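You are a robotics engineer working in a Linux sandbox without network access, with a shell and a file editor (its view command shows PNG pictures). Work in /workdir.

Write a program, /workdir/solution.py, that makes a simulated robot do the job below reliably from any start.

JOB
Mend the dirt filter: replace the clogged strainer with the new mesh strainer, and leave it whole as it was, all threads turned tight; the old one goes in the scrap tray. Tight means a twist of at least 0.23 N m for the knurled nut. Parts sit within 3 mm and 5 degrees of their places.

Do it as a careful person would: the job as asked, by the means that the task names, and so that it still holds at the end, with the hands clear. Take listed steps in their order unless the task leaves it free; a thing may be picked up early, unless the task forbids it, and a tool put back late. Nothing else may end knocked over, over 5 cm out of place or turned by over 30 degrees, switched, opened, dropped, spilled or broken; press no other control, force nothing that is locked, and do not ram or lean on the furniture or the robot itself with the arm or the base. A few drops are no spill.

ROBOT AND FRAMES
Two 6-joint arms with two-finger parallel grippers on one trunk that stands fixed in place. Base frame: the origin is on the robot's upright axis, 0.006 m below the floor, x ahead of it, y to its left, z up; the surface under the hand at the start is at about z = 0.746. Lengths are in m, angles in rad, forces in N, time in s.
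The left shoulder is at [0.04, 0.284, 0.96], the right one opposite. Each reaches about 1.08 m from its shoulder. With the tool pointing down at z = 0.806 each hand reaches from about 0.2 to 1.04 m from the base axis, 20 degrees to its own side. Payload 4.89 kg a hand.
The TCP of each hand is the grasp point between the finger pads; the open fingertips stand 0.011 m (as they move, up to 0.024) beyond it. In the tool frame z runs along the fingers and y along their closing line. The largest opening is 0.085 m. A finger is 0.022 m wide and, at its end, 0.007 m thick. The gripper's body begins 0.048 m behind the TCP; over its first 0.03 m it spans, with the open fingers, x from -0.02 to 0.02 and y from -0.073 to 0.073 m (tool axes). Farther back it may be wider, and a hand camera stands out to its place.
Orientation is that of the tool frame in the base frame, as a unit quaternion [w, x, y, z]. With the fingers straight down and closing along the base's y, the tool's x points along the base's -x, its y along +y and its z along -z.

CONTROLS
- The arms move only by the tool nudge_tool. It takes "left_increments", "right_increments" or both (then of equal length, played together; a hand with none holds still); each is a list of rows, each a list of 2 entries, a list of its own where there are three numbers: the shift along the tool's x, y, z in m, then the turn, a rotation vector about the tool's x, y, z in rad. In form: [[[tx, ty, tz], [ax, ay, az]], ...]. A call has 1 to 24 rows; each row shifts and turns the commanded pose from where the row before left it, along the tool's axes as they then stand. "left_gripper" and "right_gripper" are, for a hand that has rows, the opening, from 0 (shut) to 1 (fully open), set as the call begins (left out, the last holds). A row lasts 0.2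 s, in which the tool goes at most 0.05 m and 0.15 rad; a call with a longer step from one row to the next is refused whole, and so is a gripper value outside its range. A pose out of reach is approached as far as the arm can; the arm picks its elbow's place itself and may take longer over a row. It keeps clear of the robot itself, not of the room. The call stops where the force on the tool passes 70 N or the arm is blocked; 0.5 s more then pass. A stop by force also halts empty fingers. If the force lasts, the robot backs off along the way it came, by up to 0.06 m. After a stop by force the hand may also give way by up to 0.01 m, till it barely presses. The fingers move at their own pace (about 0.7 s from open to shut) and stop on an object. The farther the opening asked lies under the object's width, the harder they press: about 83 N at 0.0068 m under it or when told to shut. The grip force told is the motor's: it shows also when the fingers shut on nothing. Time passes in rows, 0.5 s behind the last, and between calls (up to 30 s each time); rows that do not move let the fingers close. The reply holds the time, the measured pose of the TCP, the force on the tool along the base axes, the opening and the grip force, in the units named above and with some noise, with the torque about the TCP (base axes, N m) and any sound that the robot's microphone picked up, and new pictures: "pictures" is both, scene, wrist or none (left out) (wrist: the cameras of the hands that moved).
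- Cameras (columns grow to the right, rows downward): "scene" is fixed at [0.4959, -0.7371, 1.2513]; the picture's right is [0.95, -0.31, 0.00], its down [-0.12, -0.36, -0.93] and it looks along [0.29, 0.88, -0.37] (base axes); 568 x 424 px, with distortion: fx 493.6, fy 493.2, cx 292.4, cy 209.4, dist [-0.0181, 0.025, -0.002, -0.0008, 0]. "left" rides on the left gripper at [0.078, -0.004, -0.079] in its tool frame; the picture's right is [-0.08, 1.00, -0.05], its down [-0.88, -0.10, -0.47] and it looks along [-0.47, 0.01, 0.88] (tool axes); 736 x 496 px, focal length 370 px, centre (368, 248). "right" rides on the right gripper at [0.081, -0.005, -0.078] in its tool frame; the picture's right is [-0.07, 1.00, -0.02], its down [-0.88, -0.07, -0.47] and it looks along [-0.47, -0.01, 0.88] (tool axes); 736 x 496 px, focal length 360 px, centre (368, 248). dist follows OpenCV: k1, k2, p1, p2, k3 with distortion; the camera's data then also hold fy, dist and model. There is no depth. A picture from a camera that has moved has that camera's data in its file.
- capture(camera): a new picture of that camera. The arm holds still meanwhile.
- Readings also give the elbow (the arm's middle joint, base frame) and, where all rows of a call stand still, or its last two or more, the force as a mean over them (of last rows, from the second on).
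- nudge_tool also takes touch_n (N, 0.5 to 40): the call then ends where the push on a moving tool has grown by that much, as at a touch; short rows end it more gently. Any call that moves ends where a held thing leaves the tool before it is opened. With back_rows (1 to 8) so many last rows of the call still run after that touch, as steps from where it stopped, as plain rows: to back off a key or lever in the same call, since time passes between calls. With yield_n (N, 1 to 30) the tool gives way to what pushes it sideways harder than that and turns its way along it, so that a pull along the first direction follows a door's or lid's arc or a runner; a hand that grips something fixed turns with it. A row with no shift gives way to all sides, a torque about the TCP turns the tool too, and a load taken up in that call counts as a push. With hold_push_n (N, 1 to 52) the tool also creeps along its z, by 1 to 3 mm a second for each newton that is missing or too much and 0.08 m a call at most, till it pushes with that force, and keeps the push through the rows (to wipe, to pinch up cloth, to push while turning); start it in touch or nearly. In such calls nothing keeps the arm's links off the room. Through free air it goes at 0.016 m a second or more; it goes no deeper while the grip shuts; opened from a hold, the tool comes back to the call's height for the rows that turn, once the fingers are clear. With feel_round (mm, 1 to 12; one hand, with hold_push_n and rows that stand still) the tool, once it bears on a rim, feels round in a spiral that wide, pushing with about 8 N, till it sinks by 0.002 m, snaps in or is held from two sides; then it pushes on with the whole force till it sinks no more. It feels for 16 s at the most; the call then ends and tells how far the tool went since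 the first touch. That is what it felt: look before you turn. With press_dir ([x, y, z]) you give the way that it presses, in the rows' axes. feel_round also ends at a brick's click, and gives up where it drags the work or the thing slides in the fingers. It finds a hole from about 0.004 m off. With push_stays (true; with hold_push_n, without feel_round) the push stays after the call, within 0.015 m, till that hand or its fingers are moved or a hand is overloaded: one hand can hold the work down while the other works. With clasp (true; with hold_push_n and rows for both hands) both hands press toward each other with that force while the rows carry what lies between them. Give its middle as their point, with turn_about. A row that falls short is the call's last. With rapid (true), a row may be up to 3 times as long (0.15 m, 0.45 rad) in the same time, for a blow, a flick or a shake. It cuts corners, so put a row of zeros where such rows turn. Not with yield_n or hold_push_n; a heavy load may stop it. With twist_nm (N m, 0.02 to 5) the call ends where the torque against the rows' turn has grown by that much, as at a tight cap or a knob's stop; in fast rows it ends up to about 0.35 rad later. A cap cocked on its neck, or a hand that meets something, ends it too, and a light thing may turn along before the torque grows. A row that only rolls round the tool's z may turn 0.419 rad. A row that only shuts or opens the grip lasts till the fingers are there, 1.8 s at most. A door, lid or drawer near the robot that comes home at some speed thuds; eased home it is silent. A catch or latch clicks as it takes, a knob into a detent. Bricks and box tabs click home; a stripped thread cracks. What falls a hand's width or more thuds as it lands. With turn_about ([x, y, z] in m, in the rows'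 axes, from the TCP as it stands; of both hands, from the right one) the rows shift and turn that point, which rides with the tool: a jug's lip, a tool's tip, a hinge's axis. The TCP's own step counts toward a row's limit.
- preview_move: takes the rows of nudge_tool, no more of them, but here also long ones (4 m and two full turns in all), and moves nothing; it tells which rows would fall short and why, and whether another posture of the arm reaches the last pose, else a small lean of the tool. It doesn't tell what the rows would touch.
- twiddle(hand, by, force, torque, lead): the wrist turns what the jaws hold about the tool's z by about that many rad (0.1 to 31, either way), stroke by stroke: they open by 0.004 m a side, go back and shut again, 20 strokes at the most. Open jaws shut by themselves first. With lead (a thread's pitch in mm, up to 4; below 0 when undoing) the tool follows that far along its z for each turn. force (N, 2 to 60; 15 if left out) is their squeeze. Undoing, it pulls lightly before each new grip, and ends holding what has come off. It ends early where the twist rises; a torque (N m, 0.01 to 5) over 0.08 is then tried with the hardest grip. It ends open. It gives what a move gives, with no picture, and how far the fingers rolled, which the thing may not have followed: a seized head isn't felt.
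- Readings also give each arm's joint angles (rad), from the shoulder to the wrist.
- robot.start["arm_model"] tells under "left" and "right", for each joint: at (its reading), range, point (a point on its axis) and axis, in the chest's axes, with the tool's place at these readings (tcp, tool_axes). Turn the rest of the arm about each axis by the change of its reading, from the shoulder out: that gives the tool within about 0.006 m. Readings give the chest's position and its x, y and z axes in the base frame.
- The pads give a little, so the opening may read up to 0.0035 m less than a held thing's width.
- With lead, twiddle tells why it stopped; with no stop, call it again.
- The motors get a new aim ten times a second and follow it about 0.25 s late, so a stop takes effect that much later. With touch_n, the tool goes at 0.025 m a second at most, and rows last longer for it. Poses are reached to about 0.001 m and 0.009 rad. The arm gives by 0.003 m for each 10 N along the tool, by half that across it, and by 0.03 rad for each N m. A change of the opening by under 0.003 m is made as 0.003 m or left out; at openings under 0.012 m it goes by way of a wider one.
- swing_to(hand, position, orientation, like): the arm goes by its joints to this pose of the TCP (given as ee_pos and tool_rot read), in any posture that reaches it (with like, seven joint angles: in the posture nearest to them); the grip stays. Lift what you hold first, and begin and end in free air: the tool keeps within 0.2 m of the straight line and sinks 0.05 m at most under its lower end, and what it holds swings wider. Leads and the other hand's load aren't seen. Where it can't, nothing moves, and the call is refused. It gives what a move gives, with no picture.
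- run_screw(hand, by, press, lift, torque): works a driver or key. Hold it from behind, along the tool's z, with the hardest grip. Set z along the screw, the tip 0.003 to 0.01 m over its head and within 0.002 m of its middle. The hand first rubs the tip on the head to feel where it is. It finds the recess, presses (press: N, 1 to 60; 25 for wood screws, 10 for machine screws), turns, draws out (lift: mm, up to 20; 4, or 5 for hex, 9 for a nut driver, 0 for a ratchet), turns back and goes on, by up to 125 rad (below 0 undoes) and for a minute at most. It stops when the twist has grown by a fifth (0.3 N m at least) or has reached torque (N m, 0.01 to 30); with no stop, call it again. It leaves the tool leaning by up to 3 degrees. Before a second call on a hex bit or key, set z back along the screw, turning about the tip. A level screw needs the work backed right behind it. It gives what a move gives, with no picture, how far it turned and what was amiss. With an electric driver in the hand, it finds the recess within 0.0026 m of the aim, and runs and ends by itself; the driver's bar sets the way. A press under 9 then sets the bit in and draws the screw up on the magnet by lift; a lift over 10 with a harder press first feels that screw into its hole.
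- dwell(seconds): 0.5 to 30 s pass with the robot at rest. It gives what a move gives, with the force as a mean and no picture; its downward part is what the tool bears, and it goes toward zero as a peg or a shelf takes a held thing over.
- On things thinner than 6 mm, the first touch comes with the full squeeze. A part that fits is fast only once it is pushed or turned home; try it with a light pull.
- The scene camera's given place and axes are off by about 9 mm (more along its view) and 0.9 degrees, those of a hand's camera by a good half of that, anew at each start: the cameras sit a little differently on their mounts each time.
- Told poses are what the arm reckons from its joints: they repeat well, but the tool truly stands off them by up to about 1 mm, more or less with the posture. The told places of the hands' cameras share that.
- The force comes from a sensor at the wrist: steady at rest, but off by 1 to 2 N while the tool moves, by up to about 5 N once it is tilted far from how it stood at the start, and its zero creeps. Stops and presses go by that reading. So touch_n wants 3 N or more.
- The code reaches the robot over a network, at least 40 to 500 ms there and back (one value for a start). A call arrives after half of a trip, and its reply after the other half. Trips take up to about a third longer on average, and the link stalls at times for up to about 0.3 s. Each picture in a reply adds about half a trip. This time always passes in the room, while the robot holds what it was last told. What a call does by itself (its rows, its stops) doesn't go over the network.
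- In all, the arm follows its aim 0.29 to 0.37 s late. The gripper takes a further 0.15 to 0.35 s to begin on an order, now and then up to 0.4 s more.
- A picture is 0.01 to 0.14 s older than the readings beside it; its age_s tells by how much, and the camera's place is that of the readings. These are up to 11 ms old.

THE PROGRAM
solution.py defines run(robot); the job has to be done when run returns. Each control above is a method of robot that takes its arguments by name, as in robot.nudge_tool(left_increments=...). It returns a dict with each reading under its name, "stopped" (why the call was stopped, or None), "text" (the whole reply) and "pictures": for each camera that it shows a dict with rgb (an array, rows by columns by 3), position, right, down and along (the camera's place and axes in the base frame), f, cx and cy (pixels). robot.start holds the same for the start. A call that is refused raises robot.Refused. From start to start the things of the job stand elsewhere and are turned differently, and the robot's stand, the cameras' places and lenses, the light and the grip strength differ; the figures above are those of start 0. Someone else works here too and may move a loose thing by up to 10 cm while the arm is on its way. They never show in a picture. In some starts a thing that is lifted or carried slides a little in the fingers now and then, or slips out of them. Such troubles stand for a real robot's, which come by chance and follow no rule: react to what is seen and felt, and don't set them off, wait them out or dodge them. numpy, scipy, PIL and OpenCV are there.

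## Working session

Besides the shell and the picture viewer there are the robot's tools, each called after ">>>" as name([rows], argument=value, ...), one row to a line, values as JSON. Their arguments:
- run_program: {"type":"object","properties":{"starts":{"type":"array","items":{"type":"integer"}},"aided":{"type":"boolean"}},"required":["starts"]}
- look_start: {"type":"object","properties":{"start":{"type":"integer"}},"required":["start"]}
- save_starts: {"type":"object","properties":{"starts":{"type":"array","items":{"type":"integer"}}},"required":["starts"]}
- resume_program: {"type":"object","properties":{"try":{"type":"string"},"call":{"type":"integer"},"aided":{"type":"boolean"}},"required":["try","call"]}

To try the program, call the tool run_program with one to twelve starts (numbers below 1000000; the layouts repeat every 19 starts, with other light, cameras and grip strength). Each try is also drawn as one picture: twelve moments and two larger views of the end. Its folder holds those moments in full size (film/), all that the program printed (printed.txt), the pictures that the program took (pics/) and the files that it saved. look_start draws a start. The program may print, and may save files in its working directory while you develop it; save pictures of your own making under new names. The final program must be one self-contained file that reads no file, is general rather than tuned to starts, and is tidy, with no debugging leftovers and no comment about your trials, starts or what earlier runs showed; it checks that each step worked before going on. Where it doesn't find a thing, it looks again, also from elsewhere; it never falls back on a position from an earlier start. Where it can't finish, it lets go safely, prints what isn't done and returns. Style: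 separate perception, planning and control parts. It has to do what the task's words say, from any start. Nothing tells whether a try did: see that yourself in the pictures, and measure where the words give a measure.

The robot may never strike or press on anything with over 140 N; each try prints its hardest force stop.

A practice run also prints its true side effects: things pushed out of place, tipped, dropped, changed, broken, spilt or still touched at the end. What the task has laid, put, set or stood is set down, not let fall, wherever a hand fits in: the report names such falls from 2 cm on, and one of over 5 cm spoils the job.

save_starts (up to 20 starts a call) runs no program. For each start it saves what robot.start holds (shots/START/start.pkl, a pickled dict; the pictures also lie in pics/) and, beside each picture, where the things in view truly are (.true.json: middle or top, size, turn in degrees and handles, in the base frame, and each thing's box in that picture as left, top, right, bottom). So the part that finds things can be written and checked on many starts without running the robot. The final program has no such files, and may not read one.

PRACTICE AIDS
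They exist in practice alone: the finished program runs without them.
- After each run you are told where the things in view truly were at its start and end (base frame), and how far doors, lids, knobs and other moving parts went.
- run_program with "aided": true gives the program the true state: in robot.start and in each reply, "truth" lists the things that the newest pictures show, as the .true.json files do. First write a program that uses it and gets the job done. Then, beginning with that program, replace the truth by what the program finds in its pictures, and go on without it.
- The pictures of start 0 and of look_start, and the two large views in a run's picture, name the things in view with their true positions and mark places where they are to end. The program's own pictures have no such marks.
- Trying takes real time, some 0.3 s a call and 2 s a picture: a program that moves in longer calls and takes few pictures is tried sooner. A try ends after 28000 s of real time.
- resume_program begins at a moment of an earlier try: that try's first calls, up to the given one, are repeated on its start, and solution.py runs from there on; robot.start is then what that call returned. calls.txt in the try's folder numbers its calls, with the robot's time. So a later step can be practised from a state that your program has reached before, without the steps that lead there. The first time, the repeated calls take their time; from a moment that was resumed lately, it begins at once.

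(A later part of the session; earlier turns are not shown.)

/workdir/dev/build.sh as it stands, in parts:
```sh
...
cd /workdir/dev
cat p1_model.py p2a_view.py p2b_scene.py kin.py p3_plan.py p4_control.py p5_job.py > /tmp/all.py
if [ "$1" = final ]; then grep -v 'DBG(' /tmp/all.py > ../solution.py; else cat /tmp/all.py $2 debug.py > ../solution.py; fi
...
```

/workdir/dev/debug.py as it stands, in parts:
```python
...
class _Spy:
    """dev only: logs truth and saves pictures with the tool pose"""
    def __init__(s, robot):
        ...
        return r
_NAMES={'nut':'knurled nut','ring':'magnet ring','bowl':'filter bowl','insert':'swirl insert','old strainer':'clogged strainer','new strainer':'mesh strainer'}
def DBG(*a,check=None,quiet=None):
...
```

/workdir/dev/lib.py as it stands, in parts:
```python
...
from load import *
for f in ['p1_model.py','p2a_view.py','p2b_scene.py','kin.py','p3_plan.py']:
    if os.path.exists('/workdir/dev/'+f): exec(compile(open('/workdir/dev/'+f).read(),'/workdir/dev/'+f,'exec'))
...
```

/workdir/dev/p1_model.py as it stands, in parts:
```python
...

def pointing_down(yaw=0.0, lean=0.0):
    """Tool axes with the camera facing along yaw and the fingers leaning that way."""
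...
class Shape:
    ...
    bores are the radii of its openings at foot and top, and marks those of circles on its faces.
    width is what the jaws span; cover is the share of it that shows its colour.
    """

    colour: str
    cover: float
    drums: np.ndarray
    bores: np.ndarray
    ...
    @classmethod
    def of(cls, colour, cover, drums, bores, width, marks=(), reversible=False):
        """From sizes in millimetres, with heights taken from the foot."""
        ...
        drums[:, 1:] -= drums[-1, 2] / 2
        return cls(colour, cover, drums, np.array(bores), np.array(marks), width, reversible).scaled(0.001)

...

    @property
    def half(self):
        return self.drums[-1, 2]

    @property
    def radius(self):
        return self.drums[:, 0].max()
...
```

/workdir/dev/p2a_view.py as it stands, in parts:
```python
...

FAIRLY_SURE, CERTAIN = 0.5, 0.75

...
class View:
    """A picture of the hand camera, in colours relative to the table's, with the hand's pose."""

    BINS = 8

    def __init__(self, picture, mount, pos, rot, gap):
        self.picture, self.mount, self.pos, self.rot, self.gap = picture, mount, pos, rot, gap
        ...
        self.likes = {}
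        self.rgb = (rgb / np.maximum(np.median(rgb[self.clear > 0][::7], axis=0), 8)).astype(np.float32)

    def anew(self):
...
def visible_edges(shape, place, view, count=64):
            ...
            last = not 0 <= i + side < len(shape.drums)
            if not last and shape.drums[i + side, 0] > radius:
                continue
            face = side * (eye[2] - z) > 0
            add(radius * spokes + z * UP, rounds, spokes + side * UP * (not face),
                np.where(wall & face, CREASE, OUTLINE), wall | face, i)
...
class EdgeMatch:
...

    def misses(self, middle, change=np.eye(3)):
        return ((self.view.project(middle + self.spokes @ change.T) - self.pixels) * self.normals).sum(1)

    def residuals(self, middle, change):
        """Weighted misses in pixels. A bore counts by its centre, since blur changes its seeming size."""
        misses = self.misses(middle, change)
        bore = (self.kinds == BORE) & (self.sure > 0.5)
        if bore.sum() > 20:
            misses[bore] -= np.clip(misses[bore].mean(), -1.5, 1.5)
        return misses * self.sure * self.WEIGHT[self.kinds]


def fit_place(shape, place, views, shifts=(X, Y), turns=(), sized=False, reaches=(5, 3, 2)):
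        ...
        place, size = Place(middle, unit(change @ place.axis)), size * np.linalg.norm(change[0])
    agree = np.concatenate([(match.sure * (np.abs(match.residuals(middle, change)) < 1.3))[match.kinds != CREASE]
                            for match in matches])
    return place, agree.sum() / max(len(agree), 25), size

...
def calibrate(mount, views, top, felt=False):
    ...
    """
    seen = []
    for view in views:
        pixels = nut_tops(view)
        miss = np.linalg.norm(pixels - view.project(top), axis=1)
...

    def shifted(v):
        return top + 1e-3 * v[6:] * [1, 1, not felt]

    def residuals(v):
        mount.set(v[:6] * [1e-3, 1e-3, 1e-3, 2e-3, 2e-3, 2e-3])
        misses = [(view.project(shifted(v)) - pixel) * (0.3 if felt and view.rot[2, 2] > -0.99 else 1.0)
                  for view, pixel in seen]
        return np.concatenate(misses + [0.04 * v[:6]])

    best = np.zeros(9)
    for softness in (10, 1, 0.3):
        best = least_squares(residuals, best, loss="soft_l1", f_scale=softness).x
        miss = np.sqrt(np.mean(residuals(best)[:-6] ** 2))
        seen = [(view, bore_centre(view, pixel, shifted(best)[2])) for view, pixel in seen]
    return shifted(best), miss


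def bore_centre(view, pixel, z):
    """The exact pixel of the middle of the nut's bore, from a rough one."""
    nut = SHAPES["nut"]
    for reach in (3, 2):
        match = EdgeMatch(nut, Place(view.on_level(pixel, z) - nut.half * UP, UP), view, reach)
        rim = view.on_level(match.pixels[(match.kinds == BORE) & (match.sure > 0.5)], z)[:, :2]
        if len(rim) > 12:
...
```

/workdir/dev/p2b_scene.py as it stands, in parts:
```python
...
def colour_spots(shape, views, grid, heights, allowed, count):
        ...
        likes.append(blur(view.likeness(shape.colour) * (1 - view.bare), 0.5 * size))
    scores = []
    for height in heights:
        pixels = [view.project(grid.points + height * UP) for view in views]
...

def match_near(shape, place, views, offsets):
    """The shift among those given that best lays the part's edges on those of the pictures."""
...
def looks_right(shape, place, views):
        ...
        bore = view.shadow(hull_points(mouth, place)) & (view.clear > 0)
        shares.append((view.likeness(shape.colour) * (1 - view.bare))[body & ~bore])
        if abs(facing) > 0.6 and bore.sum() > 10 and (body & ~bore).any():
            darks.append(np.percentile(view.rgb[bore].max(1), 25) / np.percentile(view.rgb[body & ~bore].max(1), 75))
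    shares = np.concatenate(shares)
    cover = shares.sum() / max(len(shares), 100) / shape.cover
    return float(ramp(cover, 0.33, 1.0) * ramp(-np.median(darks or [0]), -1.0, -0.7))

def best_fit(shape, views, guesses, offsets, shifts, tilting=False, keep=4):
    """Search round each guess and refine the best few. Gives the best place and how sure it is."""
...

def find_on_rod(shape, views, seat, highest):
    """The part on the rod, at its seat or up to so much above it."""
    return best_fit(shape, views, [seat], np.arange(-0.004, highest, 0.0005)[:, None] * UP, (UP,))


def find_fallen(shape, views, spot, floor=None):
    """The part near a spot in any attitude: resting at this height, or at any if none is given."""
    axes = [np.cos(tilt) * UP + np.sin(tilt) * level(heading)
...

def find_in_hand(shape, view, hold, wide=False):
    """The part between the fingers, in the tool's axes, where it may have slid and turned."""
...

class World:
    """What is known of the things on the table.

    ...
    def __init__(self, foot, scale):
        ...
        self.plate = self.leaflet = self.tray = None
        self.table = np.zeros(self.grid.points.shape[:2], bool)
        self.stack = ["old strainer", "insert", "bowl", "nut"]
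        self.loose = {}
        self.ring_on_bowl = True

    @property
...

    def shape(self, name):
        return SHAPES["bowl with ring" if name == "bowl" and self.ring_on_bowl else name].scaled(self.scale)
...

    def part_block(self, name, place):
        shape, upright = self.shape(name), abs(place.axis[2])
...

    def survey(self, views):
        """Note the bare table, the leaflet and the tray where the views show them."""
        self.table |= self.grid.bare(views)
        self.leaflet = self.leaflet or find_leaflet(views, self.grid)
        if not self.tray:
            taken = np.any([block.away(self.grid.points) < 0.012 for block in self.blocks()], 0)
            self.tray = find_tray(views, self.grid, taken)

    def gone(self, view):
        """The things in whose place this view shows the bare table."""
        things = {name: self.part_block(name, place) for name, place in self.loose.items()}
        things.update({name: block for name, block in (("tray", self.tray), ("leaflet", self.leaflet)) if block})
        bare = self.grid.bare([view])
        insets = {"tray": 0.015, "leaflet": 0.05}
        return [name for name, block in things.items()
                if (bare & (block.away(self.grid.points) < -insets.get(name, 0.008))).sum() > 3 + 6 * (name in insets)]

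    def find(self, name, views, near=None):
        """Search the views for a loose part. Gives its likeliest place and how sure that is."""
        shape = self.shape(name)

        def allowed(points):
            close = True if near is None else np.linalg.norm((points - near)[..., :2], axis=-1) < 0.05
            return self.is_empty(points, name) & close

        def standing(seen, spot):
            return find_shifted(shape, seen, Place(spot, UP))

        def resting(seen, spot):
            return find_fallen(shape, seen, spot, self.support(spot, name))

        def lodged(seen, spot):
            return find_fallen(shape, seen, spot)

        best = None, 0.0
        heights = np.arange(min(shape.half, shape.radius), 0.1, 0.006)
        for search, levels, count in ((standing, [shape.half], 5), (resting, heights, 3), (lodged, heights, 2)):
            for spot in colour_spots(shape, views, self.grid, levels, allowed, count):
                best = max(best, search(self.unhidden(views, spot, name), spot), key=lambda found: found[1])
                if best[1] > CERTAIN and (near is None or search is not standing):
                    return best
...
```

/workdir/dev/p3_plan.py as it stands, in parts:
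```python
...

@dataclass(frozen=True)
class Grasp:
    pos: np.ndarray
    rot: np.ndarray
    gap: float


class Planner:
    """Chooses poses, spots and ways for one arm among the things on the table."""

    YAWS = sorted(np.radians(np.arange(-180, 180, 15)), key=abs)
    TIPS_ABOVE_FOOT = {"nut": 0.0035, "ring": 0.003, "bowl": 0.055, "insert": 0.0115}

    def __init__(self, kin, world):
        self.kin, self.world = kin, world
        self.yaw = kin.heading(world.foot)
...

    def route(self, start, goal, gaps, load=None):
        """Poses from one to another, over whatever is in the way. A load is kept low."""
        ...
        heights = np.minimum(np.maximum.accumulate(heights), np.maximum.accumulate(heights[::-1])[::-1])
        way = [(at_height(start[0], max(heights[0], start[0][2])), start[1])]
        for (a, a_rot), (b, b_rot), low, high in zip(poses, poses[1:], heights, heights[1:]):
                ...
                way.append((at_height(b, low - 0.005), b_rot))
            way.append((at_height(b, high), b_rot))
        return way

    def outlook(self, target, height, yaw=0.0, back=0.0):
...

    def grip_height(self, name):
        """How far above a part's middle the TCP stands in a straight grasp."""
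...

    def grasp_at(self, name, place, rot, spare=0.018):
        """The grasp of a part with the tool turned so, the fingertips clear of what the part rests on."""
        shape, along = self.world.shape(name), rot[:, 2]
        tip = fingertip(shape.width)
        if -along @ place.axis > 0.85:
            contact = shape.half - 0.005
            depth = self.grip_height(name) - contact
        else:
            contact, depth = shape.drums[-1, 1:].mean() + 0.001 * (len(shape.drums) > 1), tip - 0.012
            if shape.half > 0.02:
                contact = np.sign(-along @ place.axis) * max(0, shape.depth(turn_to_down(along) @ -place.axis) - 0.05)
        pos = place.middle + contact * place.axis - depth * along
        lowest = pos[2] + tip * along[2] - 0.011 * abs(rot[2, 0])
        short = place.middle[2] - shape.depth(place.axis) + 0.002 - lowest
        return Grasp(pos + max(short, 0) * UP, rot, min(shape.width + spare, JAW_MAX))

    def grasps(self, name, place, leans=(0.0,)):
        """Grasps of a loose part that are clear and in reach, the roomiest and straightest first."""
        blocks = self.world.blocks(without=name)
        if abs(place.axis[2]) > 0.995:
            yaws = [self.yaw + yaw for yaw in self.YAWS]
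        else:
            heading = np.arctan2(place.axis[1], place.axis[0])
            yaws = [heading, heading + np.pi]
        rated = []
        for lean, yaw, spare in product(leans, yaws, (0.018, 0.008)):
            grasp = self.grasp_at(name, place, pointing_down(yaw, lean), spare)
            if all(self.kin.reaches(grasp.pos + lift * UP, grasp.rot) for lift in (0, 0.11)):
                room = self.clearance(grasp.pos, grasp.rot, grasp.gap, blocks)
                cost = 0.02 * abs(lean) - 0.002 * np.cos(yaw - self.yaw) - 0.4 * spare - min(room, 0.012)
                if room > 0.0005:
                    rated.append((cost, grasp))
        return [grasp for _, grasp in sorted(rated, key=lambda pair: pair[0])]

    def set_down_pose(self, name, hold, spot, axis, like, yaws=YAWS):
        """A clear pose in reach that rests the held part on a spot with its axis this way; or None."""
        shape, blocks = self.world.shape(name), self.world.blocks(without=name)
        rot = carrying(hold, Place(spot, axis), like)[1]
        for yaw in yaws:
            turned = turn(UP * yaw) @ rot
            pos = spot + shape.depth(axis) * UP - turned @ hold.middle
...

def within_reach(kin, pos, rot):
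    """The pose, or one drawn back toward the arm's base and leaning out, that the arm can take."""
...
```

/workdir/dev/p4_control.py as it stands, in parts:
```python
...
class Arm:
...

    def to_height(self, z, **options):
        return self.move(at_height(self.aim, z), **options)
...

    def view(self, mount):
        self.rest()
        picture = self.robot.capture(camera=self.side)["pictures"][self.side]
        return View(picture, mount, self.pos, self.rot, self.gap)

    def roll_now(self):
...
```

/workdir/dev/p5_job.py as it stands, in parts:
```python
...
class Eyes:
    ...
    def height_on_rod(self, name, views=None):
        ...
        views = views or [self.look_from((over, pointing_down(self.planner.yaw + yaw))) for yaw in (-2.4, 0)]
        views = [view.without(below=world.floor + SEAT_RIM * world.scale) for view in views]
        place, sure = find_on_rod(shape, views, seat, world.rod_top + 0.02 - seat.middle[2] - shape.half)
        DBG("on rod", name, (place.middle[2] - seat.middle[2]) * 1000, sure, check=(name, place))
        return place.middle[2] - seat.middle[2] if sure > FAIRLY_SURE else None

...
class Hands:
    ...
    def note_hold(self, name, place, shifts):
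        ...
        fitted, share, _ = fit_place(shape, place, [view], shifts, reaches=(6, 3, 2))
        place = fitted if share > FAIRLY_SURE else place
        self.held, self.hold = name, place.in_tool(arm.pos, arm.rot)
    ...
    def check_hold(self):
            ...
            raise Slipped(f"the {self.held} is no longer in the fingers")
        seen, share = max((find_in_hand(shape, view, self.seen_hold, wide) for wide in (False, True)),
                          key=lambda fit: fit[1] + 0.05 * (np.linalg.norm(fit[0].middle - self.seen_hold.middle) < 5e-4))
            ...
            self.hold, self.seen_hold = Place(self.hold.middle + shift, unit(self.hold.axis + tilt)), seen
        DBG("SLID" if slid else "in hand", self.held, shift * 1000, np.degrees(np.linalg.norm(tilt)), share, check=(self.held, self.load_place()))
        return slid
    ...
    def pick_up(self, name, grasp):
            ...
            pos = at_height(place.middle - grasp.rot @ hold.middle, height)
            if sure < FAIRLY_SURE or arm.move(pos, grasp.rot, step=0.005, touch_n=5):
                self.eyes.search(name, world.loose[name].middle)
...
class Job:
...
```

View /workdir/pics/a.png

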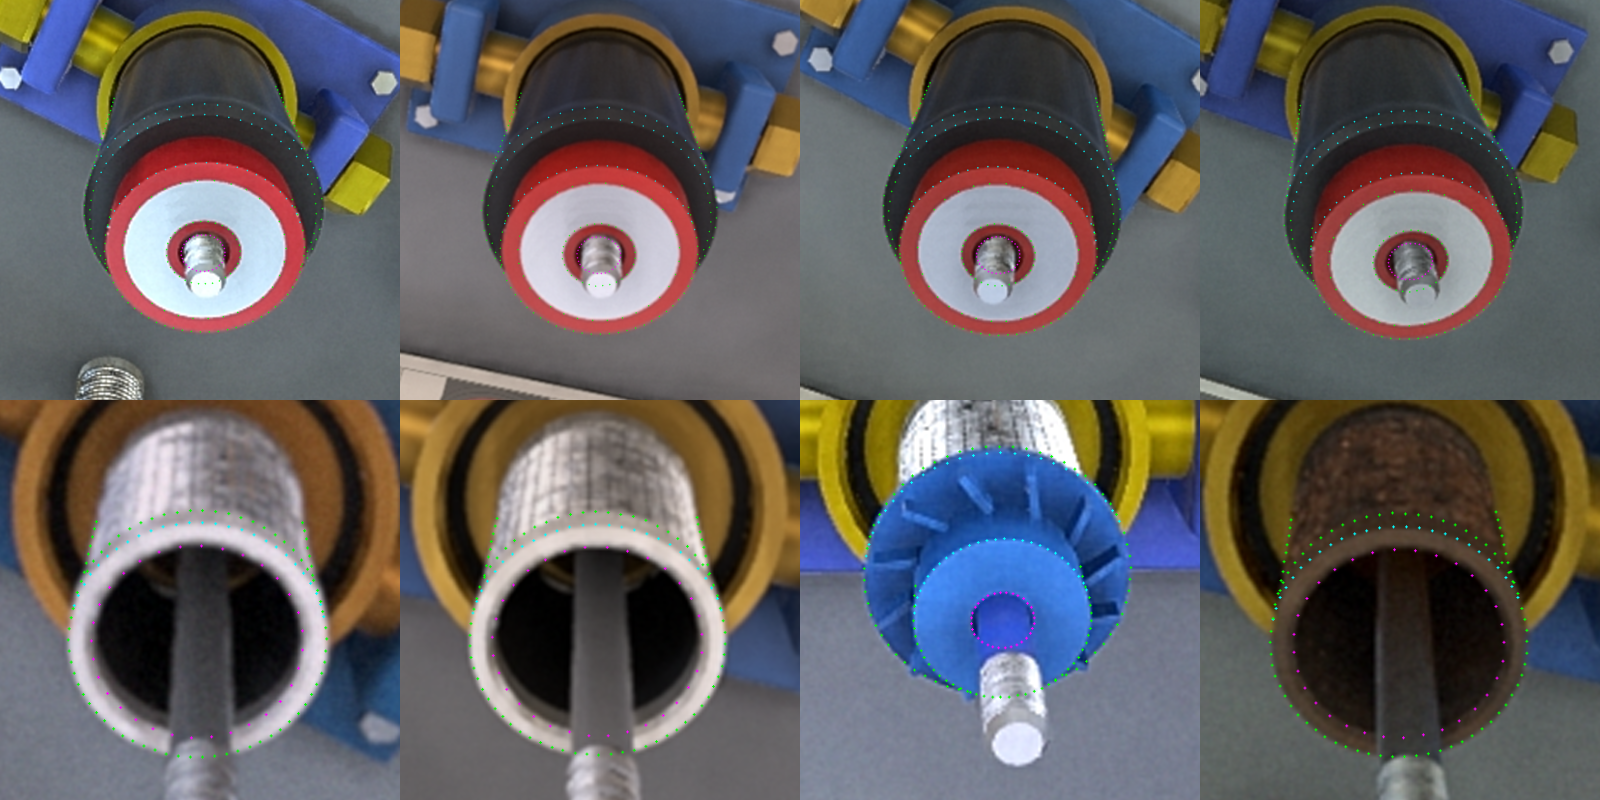

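View /workdir/pics/b.png

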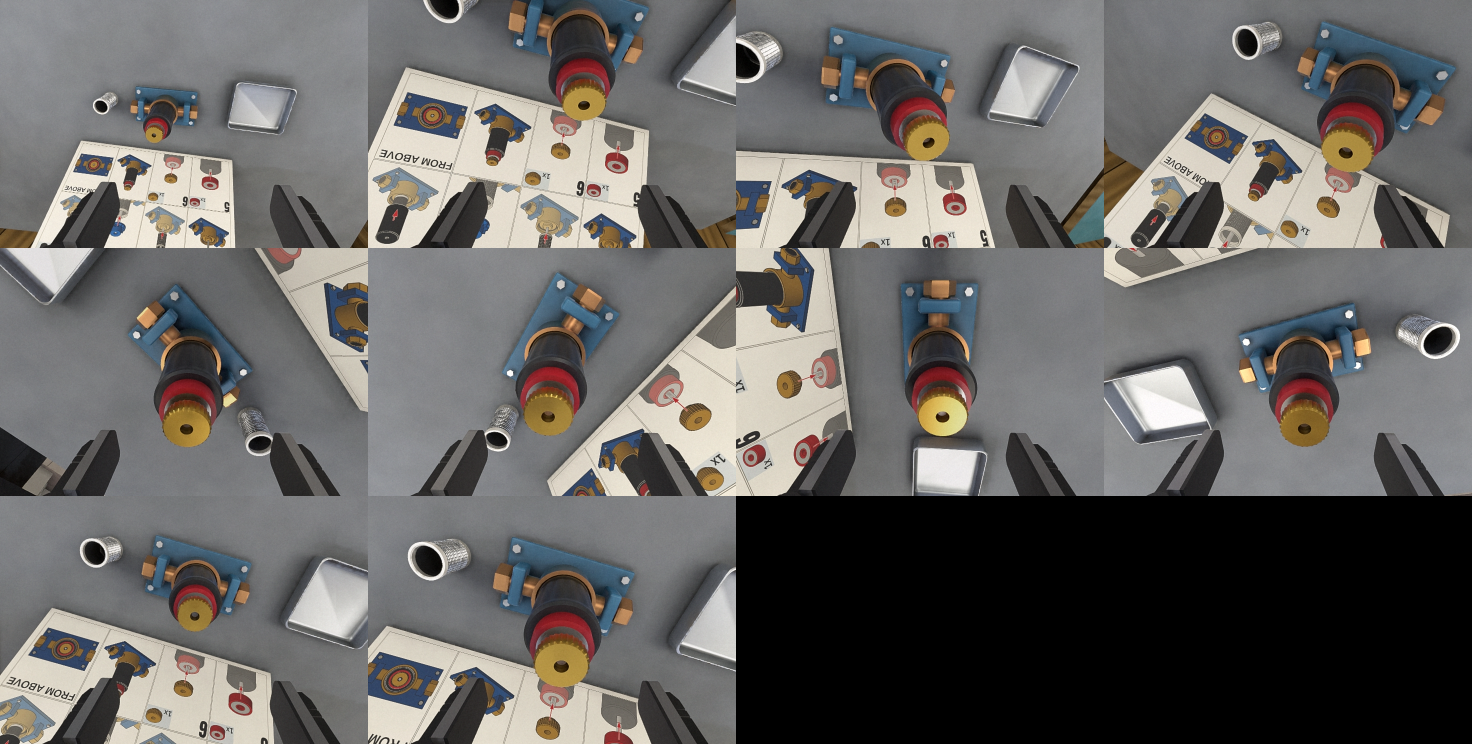

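```bash
cd /workdir/dev && python3 - <<'EOF'
from ed import *
sub('p2a_view.py','FAIRLY_SURE, CERTAIN = 0.5, 0.75','AS_EXPECTED, FAIRLY_SURE, CERTAIN = 0.4, 0.6, 0.78')
sub('p2a_view.py','''            if not last and shape.drums[i + side, 0] > radius:
                continue
''','''            if not last and shape.drums[i + side, 0] > radius:
                add(radius * spokes + z * UP, rounds, spokes, CREASE, wall & (shape.drums[i + side, 0] > 1.1 * radius), i)
                continue
''')
sub('p2a_view.py','''    def misses(self, middle, change=np.eye(3)):
        return ((self.view.project(middle + self.spokes @ change.T) - self.pixels) * self.normals).sum(1)

    def residuals(self, middle, change):
        """Weighted misses in pixels. A bore counts by its centre, since blur changes its seeming size."""
        misses = self.misses(middle, change)
        bore = (self.kinds == BORE) & (self.sure > 0.5)
        if bore.sum() > 20:
            misses[bore] -= np.clip(misses[bore].mean(), -1.5, 1.5)
        return misses * self.sure * self.WEIGHT[self.kinds]
''','''    def misses(self, middle, change):
        """The misses in pixels. A bore counts by its centre, since blur changes its seeming size."""
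        misses = ((self.view.project(middle + self.spokes @ change.T) - self.pixels) * self.normals).sum(1)
        bore = (self.kinds == BORE) & (self.sure > 0.5)
        if bore.sum() > 20:
            misses[bore] -= np.clip(misses[bore].mean(), -1.5, 1.5)
        return misses

    def residuals(self, middle, change):
        return self.misses(middle, change) * self.sure * self.WEIGHT[self.kinds]

    def agreement(self, middle, change):
        """How well the picture bears out each point of outline and bore."""
        allowed = 0.6 + 0.0005 * self.view.focal[0] / np.linalg.norm(self.view.eye - middle)
        return (self.sure * (np.abs(self.misses(middle, change)) < allowed))[self.kinds != CREASE]
''')
sub('p2a_view.py','''    agree = np.concatenate([(match.sure * (np.abs(match.residuals(middle, change)) < 1.3))[match.kinds != CREASE]
                            for match in matches])
''','''    agree = np.concatenate([match.agreement(middle, change) for match in matches])
''')
sub('p2a_view.py','''    for softness in (10, 1, 0.3):
        best = least_squares(residuals, best, loss="soft_l1", f_scale=softness).x
        miss = np.sqrt(np.mean(residuals(best)[:-6] ** 2))
''','''    for loss, softness in (("soft_l1", 10), ("soft_l1", 1), ("cauchy", 1), ("cauchy", 0.5)):
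        best = least_squares(residuals, best, loss=loss, f_scale=softness).x
        miss = np.percentile(np.abs(residuals(best)[:-6]), 70)
''')
between('p2b_scene.py','def find_on_rod','def find_fallen','''def find_on_rod(shape, views, seat, highest):
    """The part on the rod, at its seat or up to so much above it."""
    place, sure = best_fit(shape, views, [seat], np.arange(-0.002, highest, 0.0005)[:, None] * UP, (X, Y, UP))
    return place, sure * (np.linalg.norm((place.middle - seat.middle)[:2]) < 0.003)


''')
between('p2b_scene.py','def find_in_hand','class World','''def find_in_hand(shape, view, hold):
    """The part between the fingers, in the tool's axes. It is taken as slid, or turned, only on good grounds."""
    def pitched(angle):
        return Place(hold.middle, turn(Y * angle) @ hold.axis).from_tool(view.pos, view.rot)

    def fitted(place, turns, doubt):
        place, share, _ = fit_place(shape, place, [view], view.rot.T, turns, reaches=(5, 3, 2, 2))
        return place.in_tool(view.pos, view.rot), share - doubt

    steps = spread(0.012, 0.001)
    offsets = box_corners(steps, [0], steps) @ view.rot.T
    slid = match_near(shape, pitched(0), [view], offsets)[1]
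    turned = max((match_near(shape, pitched(angle), [view], offsets) for angle in spread(0.6, 0.06)),
                 key=lambda found: found[0])[1]
    return max(fitted(pitched(0), (), 0), fitted(slid, (), 0.04), fitted(turned, view.rot[:, 1], 0.14),
               key=lambda fit: fit[1])


''')
sub('p5_job.py','''        views = [view.without(below=world.floor + SEAT_RIM * world.scale) for view in views]
''','''        top = seat.middle + shape.half * UP
        rod = [Block(top, 0.0, np.zeros(2), world.rod_top - top[2], 0.0042).hull()] * int(world.rod_top > top[2])
        views = [view.without(*rod, below=world.floor + SEAT_RIM * world.scale) for view in views]
''')
sub('p5_job.py','seat.middle[2] if sure > FAIRLY_SURE else None','seat.middle[2] if sure > AS_EXPECTED else None')
sub('p5_job.py','fitted if share > FAIRLY_SURE else','fitted if share > AS_EXPECTED else')
sub('p5_job.py','if sure < FAIRLY_SURE or arm.move','if sure < AS_EXPECTED or arm.move')
sub('p5_job.py','''        if sure < FAIRLY_SURE:
            self.eyes.search''','''        if sure < AS_EXPECTED:
            self.eyes.search''')
between('p5_job.py','        seen, share = max((find_in_hand','        DBG("SLID"','''        seen, share = find_in_hand(shape, view, self.seen_hold)
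        shift, tilt = (seen.middle - self.seen_hold.middle) * [1, 0, 1], seen.axis - self.seen_hold.axis
        pixels = view.project(self.load_place().middle + np.outer([0, 1], view.rot @ shift))
        slid = share > AS_EXPECTED and (np.linalg.norm(pixels[1] - pixels[0]) > 1.5 or np.linalg.norm(shift) > 0.002
                                        or np.linalg.norm(tilt) > 0.02)
        if slid:
            self.hold, self.seen_hold = Place(self.hold.middle + shift, unit(self.hold.axis + tilt)), seen
''')
EOF
sed -i 's/mm=-m.misses(pl.middle)/mm=-m.misses(pl.middle,np.eye(3))/' t2.py
cat > t4.py <<'EOF'
from lib import *
ds=caps('034_start24')[1:]; m=Mount(); vs=[mk(d,m) for d in ds]
top=np.array([0.637,-0.157,0.906])
top,miss=calibrate(m,vs,top); print(top,miss,m.error*1000)
for v in vs: print(nut_tops(v).round().tolist(),v.project(top).round(1))
EOF
python3 t4.py
```

```text
[ 0.6379 -0.157   0.906 ] 0.24713832784109965 [ 5.962  -4.6533  2.9593 -0.3086  8.6821 -7.8217]
[[432.0, 210.0], [129.0, 231.0], [381.0, 307.0], [67.0, 374.0]] [431.2 210.7]
[[385.0, 285.0], [316.0, 422.0]] [385.  285.1]
[[225.0, 274.0], [483.0, 305.0], [442.0, 418.0]] [482.8 305.6]
[[375.0, 334.0], [373.0, 362.0]] [372.8 362.5]
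[[360.0, 337.0], [663.0, 339.0], [657.0, 347.0]] [360.1 337.1]
[[97.0, 273.0], [413.0, 338.0]] [412.7 337.9]
[[401.0, 362.0]] [400.8 361.7]
[[295.0, 154.0], [389.0, 240.0], [131.0, 305.0], [363.0, 390.0]] [389.  240.3]
[[386.0, 341.0], [62.0, 367.0], [63.0, 366.0], [355.0, 471.0]] [385.9 340.8]
```

```bash
cd /workdir/dev && git add -A >/dev/null; git -c user.name=a -c user.email=a@b commit -qm wip; python3 - <<'EOF'
from ed import *
# ---------------- view
between('p2a_view.py','    seen = []\n    for view in views:\n        pixels = nut_tops(view)','def bore_centre','''    def shifted(v):
        return top + 1e-3 * v[6:] * [1, 1, not felt]

    def residuals(v):
        mount.set(v[:6] * [1e-3, 1e-3, 1e-3, 2e-3, 2e-3, 2e-3])
        misses = [(view.project(shifted(v)) - pixel) * (0.3 if felt and view.rot[2, 2] > -0.99 else 1.0)
                  for view, pixel in seen]
        return np.concatenate(misses + [0.04 * v[:6]])

    spots, best = [nut_tops(view) for view in views], np.zeros(9)
    for loss, softness in (("soft_l1", 10), ("soft_l1", 1), ("cauchy", 1), ("cauchy", 0.5)):
        seen = []
        for view, pixels in zip(views, spots):
            away = np.linalg.norm(pixels - view.project(shifted(best)), axis=1)
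            if len(away) and away.min() < 90:
                seen.append((view, bore_centre(view, pixels[away.argmin()], shifted(best)[2])))
        if len(seen) < 2:
            raise Trouble("the nut is not in sight from above the filter")
        best = least_squares(residuals, best, loss=loss, f_scale=softness).x
    return shifted(best), np.percentile(np.abs(residuals(best)[:-6]), 70)


''')
sub('p2a_view.py','''    """A picture of the hand camera, in colours relative to the table's, with the hand's pose."""

    BINS = 8

    def __init__(self, picture, mount, pos, rot, gap):''','''    """A picture of the hand camera with the hand's pose.

    Its colours are relative to the table's, as seen at the given points or else in most of the picture.
    """

    BINS = 8

    def __init__(self, picture, mount, pos, rot, gap, table=np.zeros((0, 3))):''')
sub('p2a_view.py','''        self.rgb = (rgb / np.maximum(np.median(rgb[self.clear > 0][::7], axis=0), 8)).astype(np.float32)
''','''        pixels = self.project(table[np.linalg.norm((table - pos)[:, :2], axis=1) < 0.3])
        pixels = pixels[sample(self.clear, pixels) > 0.99] if len(pixels) else pixels
        shades = sample(rgb, pixels) if len(pixels) > 200 else rgb[self.clear > 0][::7]
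        self.rgb = (rgb / np.maximum(np.median(shades, axis=0), 8)).astype(np.float32)
''')
# ---------------- shapes with several colours
sub('p1_model.py','''    width is what the jaws span; cover is the share of it that shows its colour.
    """

    colour: str
    cover: float
''','''    width is what the jaws span; colours holds the share of it that each of its colours covers.
    """

    colours: dict
''')
sub('p1_model.py','def of(cls, colour, cover, drums','def of(cls, colours, drums')
sub('p1_model.py','return cls(colour, cover, drums','return cls(colours, drums')
sub('p1_model.py','''    @property
    def half(self):''','''    @property
    def colour(self):
        return next(iter(self.colours))

    @property
    def half(self):''')
import re
s=open('p1_model.py').read()
s=re.sub(r'Shape\.of\(("\w+"), ([\d.]+),',r'Shape.of({\1: \2},',s).replace('{"dark": 0.35}','{"dark": 0.35, "red": 0.06}')
open('p1_model.py','w').write(s)
sub('p2b_scene.py','''        shares.append((view.likeness(shape.colour) * (1 - view.bare))[body & ~bore])
''','''        shares.append([(view.likeness(colour) * (1 - view.bare))[body & ~bore] for colour in shape.colours])
''')
between('p2b_scene.py','    shares = np.concatenate(shares)\n','def best_fit','''    shares = np.concatenate(shares, axis=1)
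    cover = shares.sum(1) / max(shares.shape[1], 100) / list(shape.colours.values())
    return float(ramp(cover, 0.33, 1.0).prod() * ramp(-np.median(darks or [0]), -1.1, -0.7))


''')
# ---------------- world
sub('p2b_scene.py','''class World:
''','''@dataclass(frozen=True)
class Sighting:
    """Where pictures show a part, how sure that is, and which of the shapes it has."""

    place: Place = None
    sure: float = 0.0
    form: str = ""


def surest(sightings):
    return max(sightings, key=lambda sighting: sighting.sure * (0.85 if sighting.form == "bowl" else 1))


class World:
''')
sub('p2b_scene.py','''        self.table = np.zeros(self.grid.points.shape[:2], bool)
''','''        self.table = self.vacant = np.zeros(self.grid.points.shape[:2], bool)
''')
sub('p2b_scene.py','''        self.ring_on_bowl = True
''','''        self.held = self.hold = None
        self.ring_on_bowl = True
''')
between('p2b_scene.py','    def shape(self, name):','    def part_block','''    def forms(self, name):
        """The shapes that a part may have, the expected one first."""
        return ["bowl with ring", "bowl"] if name == "bowl" and self.ring_on_bowl else [name]

    def shape(self, name, form=None):
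        return SHAPES[form or self.forms(name)[0]].scaled(self.scale)

    def seat(self, name, form=None):
        return Place(self.foot + (SEAT[name] * self.scale + self.shape(name, form).half) * UP, UP)

    def knows(self, name):
        return name in (*self.stack, *self.loose, self.held) or (name == "ring" and self.ring_on_bowl)

    def note(self, name, sighting):
        """Take a loose part's place from a sighting. One that is all but flat on the table is just so."""
        self.ring_on_bowl &= sighting.form != "bowl"
        shape, middle, axis = self.shape(name), sighting.place.middle, sighting.place.axis
        if shape.reversible and axis[2] < 0:
            axis = -axis
        if abs(axis[2]) > 0.992 and middle[2] - shape.half < self.floor + 0.0025:
            middle, axis = at_height(middle, self.floor + shape.half), np.sign(axis[2]) * UP
        self.loose[name] = Place(middle, axis)

    def stands(self, name):
        """Whether a loose part stands upright on the table."""
        place = self.loose[name]
        return place.tilt < 0.01 and place.middle[2] - self.shape(name).half < self.floor + 0.001

    def load(self):
        """Points round the held part, in the tool's axes."""
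        return hull_points(self.shape(self.held), self.hold) if self.held else np.zeros((0, 3))

''')
between('p2b_scene.py','    def survey(self, views):',None,'''    def survey(self, views):
        """Note the bare table, the leaflet and the tray where the views show them."""
        self.vacant = self.grid.bare(views)
        self.table = self.table | self.vacant
        self.leaflet = find_leaflet(views, self.grid) or self.leaflet
        if not self.tray:
            taken = np.any([block.away(self.grid.points) < 0.012 for block in self.blocks()], 0)
            self.tray = find_tray(views, self.grid, taken)

    def gone(self, view):
        """The things in whose place this view shows the bare table."""
        bare = self.grid.points[self.grid.bare([view])]
        gone = [name for name, place in self.loose.items()
                if (self.part_block(name, place).away(bare) < -0.007).sum() > 3 + 12 * (abs(place.axis[2]) < 0.9)]
        return gone + ["tray"] * bool(self.tray and (self.tray.away(bare) < -0.015).sum() > 9)

    def find_on_rod(self, name, views):
        """The part on the rod, at its seat or above it."""
        sightings = []
        for form in self.forms(name):
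            shape, seat = self.shape(name, form), self.seat(name, form)
            top = seat.middle + shape.half * UP
            rod = [Block(top, 0.0, np.zeros(2), self.rod_top - top[2], 0.0042).hull()] * int(self.rod_top > top[2])
            seen = [view.without(*rod, below=self.floor + SEAT_RIM * self.scale) for view in views]
            lifts = np.arange(-0.002, self.rod_top + 0.02 - top[2], 0.0005)
            place, sure = best_fit(shape, seen, [seat], np.outer(lifts, UP), (X, Y, UP))
            sightings.append(Sighting(place, sure * (np.linalg.norm((place.middle - top)[:2]) < 0.003), form))
        return surest(sightings)

    def find(self, name, views, region):
        """Search the views for a loose part, among the points that region accepts."""
        def allowed(points):
            return self.is_empty(points, name) & region(points)

        def standing(shape, seen, spot):
            return find_shifted(shape, seen, Place(at_height(spot, self.floor + shape.half), UP))

        def resting(shape, seen, spot):
            return find_fallen(shape, seen, spot, self.support(spot, name))

        best, usual = Sighting(), self.shape(name)
        heights = np.arange(min(usual.half, usual.radius), ROD_TOP + 0.02, 0.007)
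        for search, levels, count in ((standing, [usual.half], 4), (resting, heights, 3), (find_fallen, heights, 2)):
            for spot in colour_spots(usual, views, self.grid, levels, allowed, count):
                seen = self.unhidden(views, spot, name)
                best = surest([best] + [Sighting(*search(self.shape(name, form), seen, spot), form)
                                        for form in self.forms(name)])
                if best.sure > CERTAIN and (usual.reversible or search is not standing):
                    return best
        return best
''')
between('p2b_scene.py','def find_on_rod(shape','def find_fallen','')
between('p2b_scene.py','    scores = []\n    for height in heights:','def match_near','''    cells = grid.points[~grid.bare(views, heights[0]) | (np.linalg.norm(grid.points - grid.middle, axis=2) < 0.05)]
    points = (cells[:, None] + np.outer(heights, UP)).reshape(-1, 3)
    pixels = [view.project(points) for view in views]
    sees = np.array([sample(view.clear, at) for view, at in zip(views, pixels)])
    votes = np.array([np.sqrt(sample(like, at)) - 2 * sample(view.bare, at)
                      for view, like, at in zip(views, likes, pixels)])
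    scores = (votes * sees).sum(0) / (sees.sum(0) + 0.5)
    points, scores, spots = points[scores > 0.25], scores[scores > 0.25], []
    scores = scores * allowed(points)
    while len(spots) < count and scores.any():
        spots.append(points[scores.argmax()])
        scores[np.linalg.norm((points - spots[-1])[:, :2], axis=1) < 0.02] = 0
    return spots


''')
# ---------------- planner
sub('p3_plan.py','''    rot: np.ndarray
    gap: float
''','''    rot: np.ndarray
    width: float
    gap: float
    place: Place

    @property
    def hold(self):
        return self.place.in_tool(self.pos, self.rot)
''')
sub('p3_plan.py','''class Grasp:
''','''class Grasp:
    """A tool pose, the width that the jaws meet there, their opening on the way, and the part's place."""

''')
sub('p3_plan.py','''    TIPS_ABOVE_FOOT = {"nut": 0.0035, "ring": 0.003, "bowl": 0.055, "insert": 0.0115}
''','''    LEANS = np.linspace(-1.05, 0.6, 12)
    # How high above a part's foot the pads bear on it, and the fingertips end.
    GRIPS = {"nut": (0.01, 0.0035), "ring": (0.008, 0.003), "bowl": (0.068, 0.055), "insert": (0.017, 0.0115)}
    INSERT_DISC = 0.0075, 0.001
''')
between('p3_plan.py','    def route(self','        way = [(at_height(start[0]','''    def route(self, start, goal, gaps):
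        """Poses from one to another, over whatever is in the way. A load is kept low."""
        blocks, load, laden = self.world.blocks(), self.world.load(), bool(self.world.held)
        count = 1 + int(np.linalg.norm((goal[0] - start[0])[:2]) / (0.02 if laden else 0.035)
                        + abs(self.kin.roll(*goal) - self.kin.roll(*start)) / 0.28
                        + np.linalg.norm(goal[1][:, 2] - start[1][:, 2]) / 0.14)
        poses, heights = self.kin.between(start, goal, count), []
        for pos, rot in poses:
            centres, radii = self.spheres(pos, rot, *gaps)
            centres, radii = np.vstack([centres, pos + load @ rot.T]), np.append(radii, np.zeros(len(load)))
            under = np.full(len(radii), 0.004 if laden else 0.1)
            for block in blocks:
                under = np.where(block.away(centres) < radii + 0.027, np.maximum(under, block.height), under)
            rise = (self.world.floor + under + 0.007 + 1.2 * radii - centres[:, 2]).max()
            heights.append(pos[2] + (rise if laden else max(rise, 0)))
        heights = np.minimum(np.maximum.accumulate(heights), np.maximum.accumulate(heights[::-1])[::-1])
''')
sub('p3_plan.py','''            way.append((at_height(b, high), b_rot))
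        return way
''','''            way.append((at_height(b, high), b_rot))
        return [pose if self.kin.reaches(*pose, 0.002) else within_reach(self.kin, *pose) for pose in way]
''')
between('p3_plan.py','    def grip_height(self','def within_reach','''    def grasp_at(self, name, place, rot, spare=0.018):
        """The grasp of a part with the tool turned so, the fingertips clear of what the part rests on."""
        shape, scale, along = self.world.shape(name), self.world.scale, rot[:, 2]
        width = shape.width
        if name == "insert" and -along @ place.axis < 0.99:
            width, (pads, tips) = 2 * shape.radius, np.multiply(self.INSERT_DISC, scale)
        elif name in self.GRIPS:
            pads, tips = np.multiply(self.GRIPS[name], scale)
        else:  # A strainer is held so that the palm stays clear of the rod.
            tips = (ROD_TOP - SEAT[name]) * scale - PALM + 0.005 - fingertip(width)
            pads = tips + 0.008
        contact = pads - shape.half
        if shape.half > shape.radius and along @ place.axis > 0.1:
            contact = 0.015 - shape.half
        end = place.middle + contact * place.axis + (pads - tips) * along
        short = place.middle[2] - shape.depth(place.axis) + 0.002 - (end[2] - 0.011 * abs(rot[2, 0]))
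        pos = end - fingertip(width) * along + max(short, 0) * UP
        return Grasp(pos, rot, width, min(width + spare, JAW_MAX), place)

    def grasps(self, name, place, leans=(0.0,)):
        """Grasps of a loose part that are clear and in reach, the roomiest and straightest first."""
        shape, blocks = self.world.shape(name), self.world.blocks(without=name)
        if abs(place.axis[2]) > 0.995:
            places, yaws = [place], [self.yaw + yaw for yaw in self.YAWS]
        else:
            places = [place] + [Place(place.middle, -place.axis)] * shape.reversible
            askew = [yaw for yaw in self.YAWS if abs(np.sin(yaw)) * np.hypot(*place.axis[:2]) < 0.27]
            yaws = np.arctan2(place.axis[1], place.axis[0]) + np.array(askew)
        rated = []
        for way_up, lean, yaw, spare in product(places, leans, yaws, (0.018, 0.008)):
            grasp = self.grasp_at(name, way_up, pointing_down(yaw, lean), spare)
            skew = abs(grasp.rot[:, 1] @ place.axis)
            if skew < 15 * spare and all(self.kin.reaches(grasp.pos + lift * UP, grasp.rot) for lift in (0, 0.11)):
                room = self.clearance(grasp.pos, grasp.rot, grasp.gap, blocks)
                cost = 0.02 * abs(lean) + 0.1 * skew - 0.002 * np.cos(yaw - self.yaw) - 0.4 * spare - min(room, 0.012)
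                if room > 0.0005:
                    rated.append((cost, grasp))
        return [grasp for _, grasp in sorted(rated, key=lambda pair: pair[0])]

    def resting_lean(self, name, hold):
        """The hand's lean that stands a held part up, or else lays it down, and the part's tilt then."""
        shape, leans = self.world.shape(name), np.linspace(self.LEANS[0], self.LEANS[-1], 331)
        tilts = np.arccos(-np.column_stack([np.sin(leans), np.cos(leans)]) @ unit(hold.axis[::2]) * (1 - 1e-12))
        rights_itself = tilts.min() < (0.1 if shape.half > shape.radius else 0.6)
        best = tilts.argmin() if rights_itself else np.abs(tilts - np.pi / 2).argmin()
        return leans[best], tilts[best]

    def righting_grasps(self, name, place):
        """Grasps of a loose part with the tilt that each can leave it at, the most upright first."""
        rated = [(grasp, *self.resting_lean(name, grasp.hold)) for grasp in self.grasps(name, place, self.LEANS)]
        rated.sort(key=lambda item: round(item[2] + abs(item[0].hold.axis[1]) + 0.3 * max(abs(item[1]) - 0.8, 0), 1))
        return [(grasp, tilt) for grasp, _, tilt in rated]

    def resting_poses(self, name, hold, spot, rot):
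        """Clear poses in reach, turned from rot about the upright, that rest the held part on a spot."""
        shape, blocks = self.world.shape(name), self.world.blocks(without=name)
        gap = 2 * shape.radius + 0.018
        for yaw in self.YAWS:
            turned = turn(UP * yaw) @ rot
            pos = spot + shape.depth(turned @ hold.axis) * UP - turned @ hold.middle
            tips = pos[2] + fingertip(shape.width) * turned[2, 2] - 0.011 * abs(turned[2, 0])
            pos = pos + max(spot[2] + 0.002 - tips, 0) * UP
            if (all(self.kin.reaches(pos + lift * UP, turned, 0.012) for lift in (0, 0.11))
                    and self.clearance(pos, turned, gap, blocks) > 0.005):
                yield pos, turned

    def free_spots(self, name, near):
        """Spots on the table with room round them, close to a point and well within reach, the best first."""
        world, cells = self.world, self.world.grid.points
        room = np.min([block.away(cells) for block in world.blocks(without=name)], 0) - world.shape(name).radius
        edge = world.grid.inset(ndimage.binary_fill_holes(world.table | (room < 0.02)))
        stretch = np.linalg.norm((cells - self.kin.base)[..., :2], axis=-1) - self.kin.span
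        cost = (np.linalg.norm((cells - near)[..., :2], axis=-1) + 3 * np.maximum(0.06 - room, 0)
                + np.maximum(0.15 - edge, 0) + 1.5 * np.maximum(stretch + 0.02, 0)
                + np.maximum(0.04 - world.grid.inset(world.vacant), 0))
        cost[(room < 0.035) | (edge < 0.06) | ~world.table] = np.inf
        for _ in range(25):
            best = np.unravel_index(cost.argmin(), cost.shape)
            if np.isfinite(cost[best]):
                yield cells[best]
                cost[np.linalg.norm(cells - cells[best], axis=-1) < 0.05] = np.inf

    def parking_pose(self, name, hold, pos, rot):
        """A pose near this one that stands the held part on the table, or lays it ready to be stood up; or None."""
        lean, tilt = self.resting_lean(name, hold)
        rot = pointing_down(np.arctan2(-rot[0, 1], rot[1, 1]), lean)
        for spot in self.free_spots(name, pos):
            for pose in self.resting_poses(name, hold, spot, rot):
                if tilt < 1 or any(later < 1 for _, later in self.righting_grasps(name, hold.from_tool(*pose))):
                    return pose
        return None

    def tray_pose(self, name, hold, pos, rot):
        """A pose that stands the held part in the tray, or else lays it there; or None."""
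        tray, lean = self.world.tray, self.resting_lean(name, hold)[0]
        rot = pointing_down(np.arctan2(-rot[0, 1], rot[1, 1]), lean)
        spots = tray.foot + TRAY_FLOOR * UP + np.outer([0, 0.012], unit(at_height(self.kin.base - tray.foot, 0)))
        return next((pose for spot in spots for pose in self.resting_poses(name, hold, spot, rot)), None)

    def in_range(self, points):
        """Which points the hand may get to at all."""
        away = np.linalg.norm((points - self.kin.base)[..., :2], axis=-1)
        return (away < self.kin.span + 0.22) & (points[..., 0] > self.kin.base[0] + 0.22)


''')
# ---------------- control
sub('p4_control.py','''    def view(self, mount):
        self.rest()
        picture = self.robot.capture(camera=self.side)["pictures"][self.side]
        return View(picture, mount, self.pos, self.rot, self.gap)
''','''    def view(self, mount, **known):
        self.rest()
        picture = self.robot.capture(camera=self.side)["pictures"][self.side]
        return View(picture, mount, self.pos, self.rot, self.gap, **known)
''')
sub('p4_control.py','''    def to_height(self, z, **options):''','''    def travel(self, way, step, gap=None):
        """Rise to the first pose of a way, and only then set the jaws and go on."""
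        if way[0][0][2] > self.aim[2] + 0.001:
            self.move(*way[0], step=step)
        self.follow(way[1:], step, gap)

    def to_height(self, z, **options):''')
EOF
cat > p5_job.py <<'EOF'


# ======================================================================================
# The job
# ======================================================================================

PITCH, THREAD = 0.0015, 0.007
STROKE = 2.8
TIGHT_AIM, TIGHT_ENOUGH = 0.6, 0.4
TRIES = 8


class Lost(Trouble):
    """A thing is nowhere to be seen, or cannot be got at."""


class Eyes:
    """Takes the hand camera to where it sees things, and keeps the world up to date."""

    def __init__(self, robot, arm, other):
        self.arm, self.mount = arm, Mount()
        views = [View(robot.start["pictures"][a.side], Mount(), a.pos, a.rot, a.gap) for a in (arm, other)]
        other.move(other.kin.base + [0.36, 0.16, 0.2], pointing_down(0.5))
        top, views = self.circle_nut(self.spot_filter(views))
        nut = SHAPES["nut"]
        scale = fit_place(nut, Place(top - nut.half * UP, UP), views[3:], (UP,), sized=True)[2]
        self.world = World(top - (SEAT["nut"] + 2 * nut.half) * scale * UP, scale)
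        self.world.plate = find_plate(views, self.world.foot, scale)
        self.planner, self.nut_top = Planner(arm.kin, self.world), top[2]
        DBG("scale", scale)
        views += self.look_over(self.world.foot)
        self.world.survey(views)
        self.search("new strainer", self.world.foot, views[-3:] + views[3:8])

    def spot_filter(self, views):
        """The nut's top, roughly, from the first pictures and as many more as it takes."""
        height = max(self.arm.pos[2], self.arm.kin.base[2] + 0.15)
        for x, y in ((0.55, -0.08), (0.68, -0.02), (0.6, -0.2), (0.5, 0.05), (0.72, -0.15), (0.55, 0.2), (0.6, -0.4)):
            self.arm.move(*within_reach(self.arm.kin, np.array([x, y, height]), pointing_down()), gap=JAW_MAX)
            views.append(self.arm.view(self.mount))
            top = find_nut_top(views)
            if top is not None:
                return top
        raise Lost("the filter is not to be seen")

    def circle_nut(self, top):
        """Look at the nut from all round and touch it, to learn just where it is and how the camera sits."""
        arm, heading, views = self.arm, self.arm.kin.heading(top), []
        for yaw, lean, sway, height in ((0, 0.35, 0, 0.09), (0, 0.1, 0.35, 0.06), (0, 0.1, -0.35, 0.06),
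                                        (-2.6, 0, 0, 0.035), (-1.3, 0, 0, 0.035), (1.3, 0, 0, 0.035),
                                        (2.6, 0, 0, 0.035), (0, 0, 0, 0.1), (0, 0, 0, 0.025)):
            rot = turn(level(heading) * sway) @ pointing_down(heading + yaw, lean)
            arm.move(*within_reach(arm.kin, top + height * UP, rot))
            views.append(arm.view(self.mount))
            if len(views) in (3, 9):
                top, miss = calibrate(self.mount, views, top)
        DBG("calib", top, miss, self.mount.error * 1000)
        if miss > 1.5:
            raise Lost("the views of the nut do not agree")
        arm.move(top + 0.04 * UP, gap=0.014)
        top, miss = calibrate(self.mount, views, at_height(top, arm.feel_height(top[2])), felt=True)
        DBG("calib", top, miss, list(self.mount.error.round(6)))
        return top, [view.anew() for view in views]

    def view(self):
        return self.arm.view(self.mount, table=self.world.grid.points[self.world.vacant])

    def past_load(self, view):
        """The view without what the held part hides."""
        return view.without(view.pos + self.world.load() @ view.rot.T) if self.world.held else view

    def go_over(self, pos, rot, gap=JAW_MAX):
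        """Go to a pose, or as little above it as what stands about allows. An empty hand takes this opening."""
        arm, laden = self.arm, bool(self.world.held)
        way = self.planner.route((arm.aim, arm.aim_rot), (pos, rot), [arm.gap] + [gap] * (not laden))
        arm.travel(way, *((0.025, None) if laden else (0.04, gap)))

    def look_from(self, pose):
        self.go_over(*pose)
        return self.past_load(self.view())

    def look_over(self, point):
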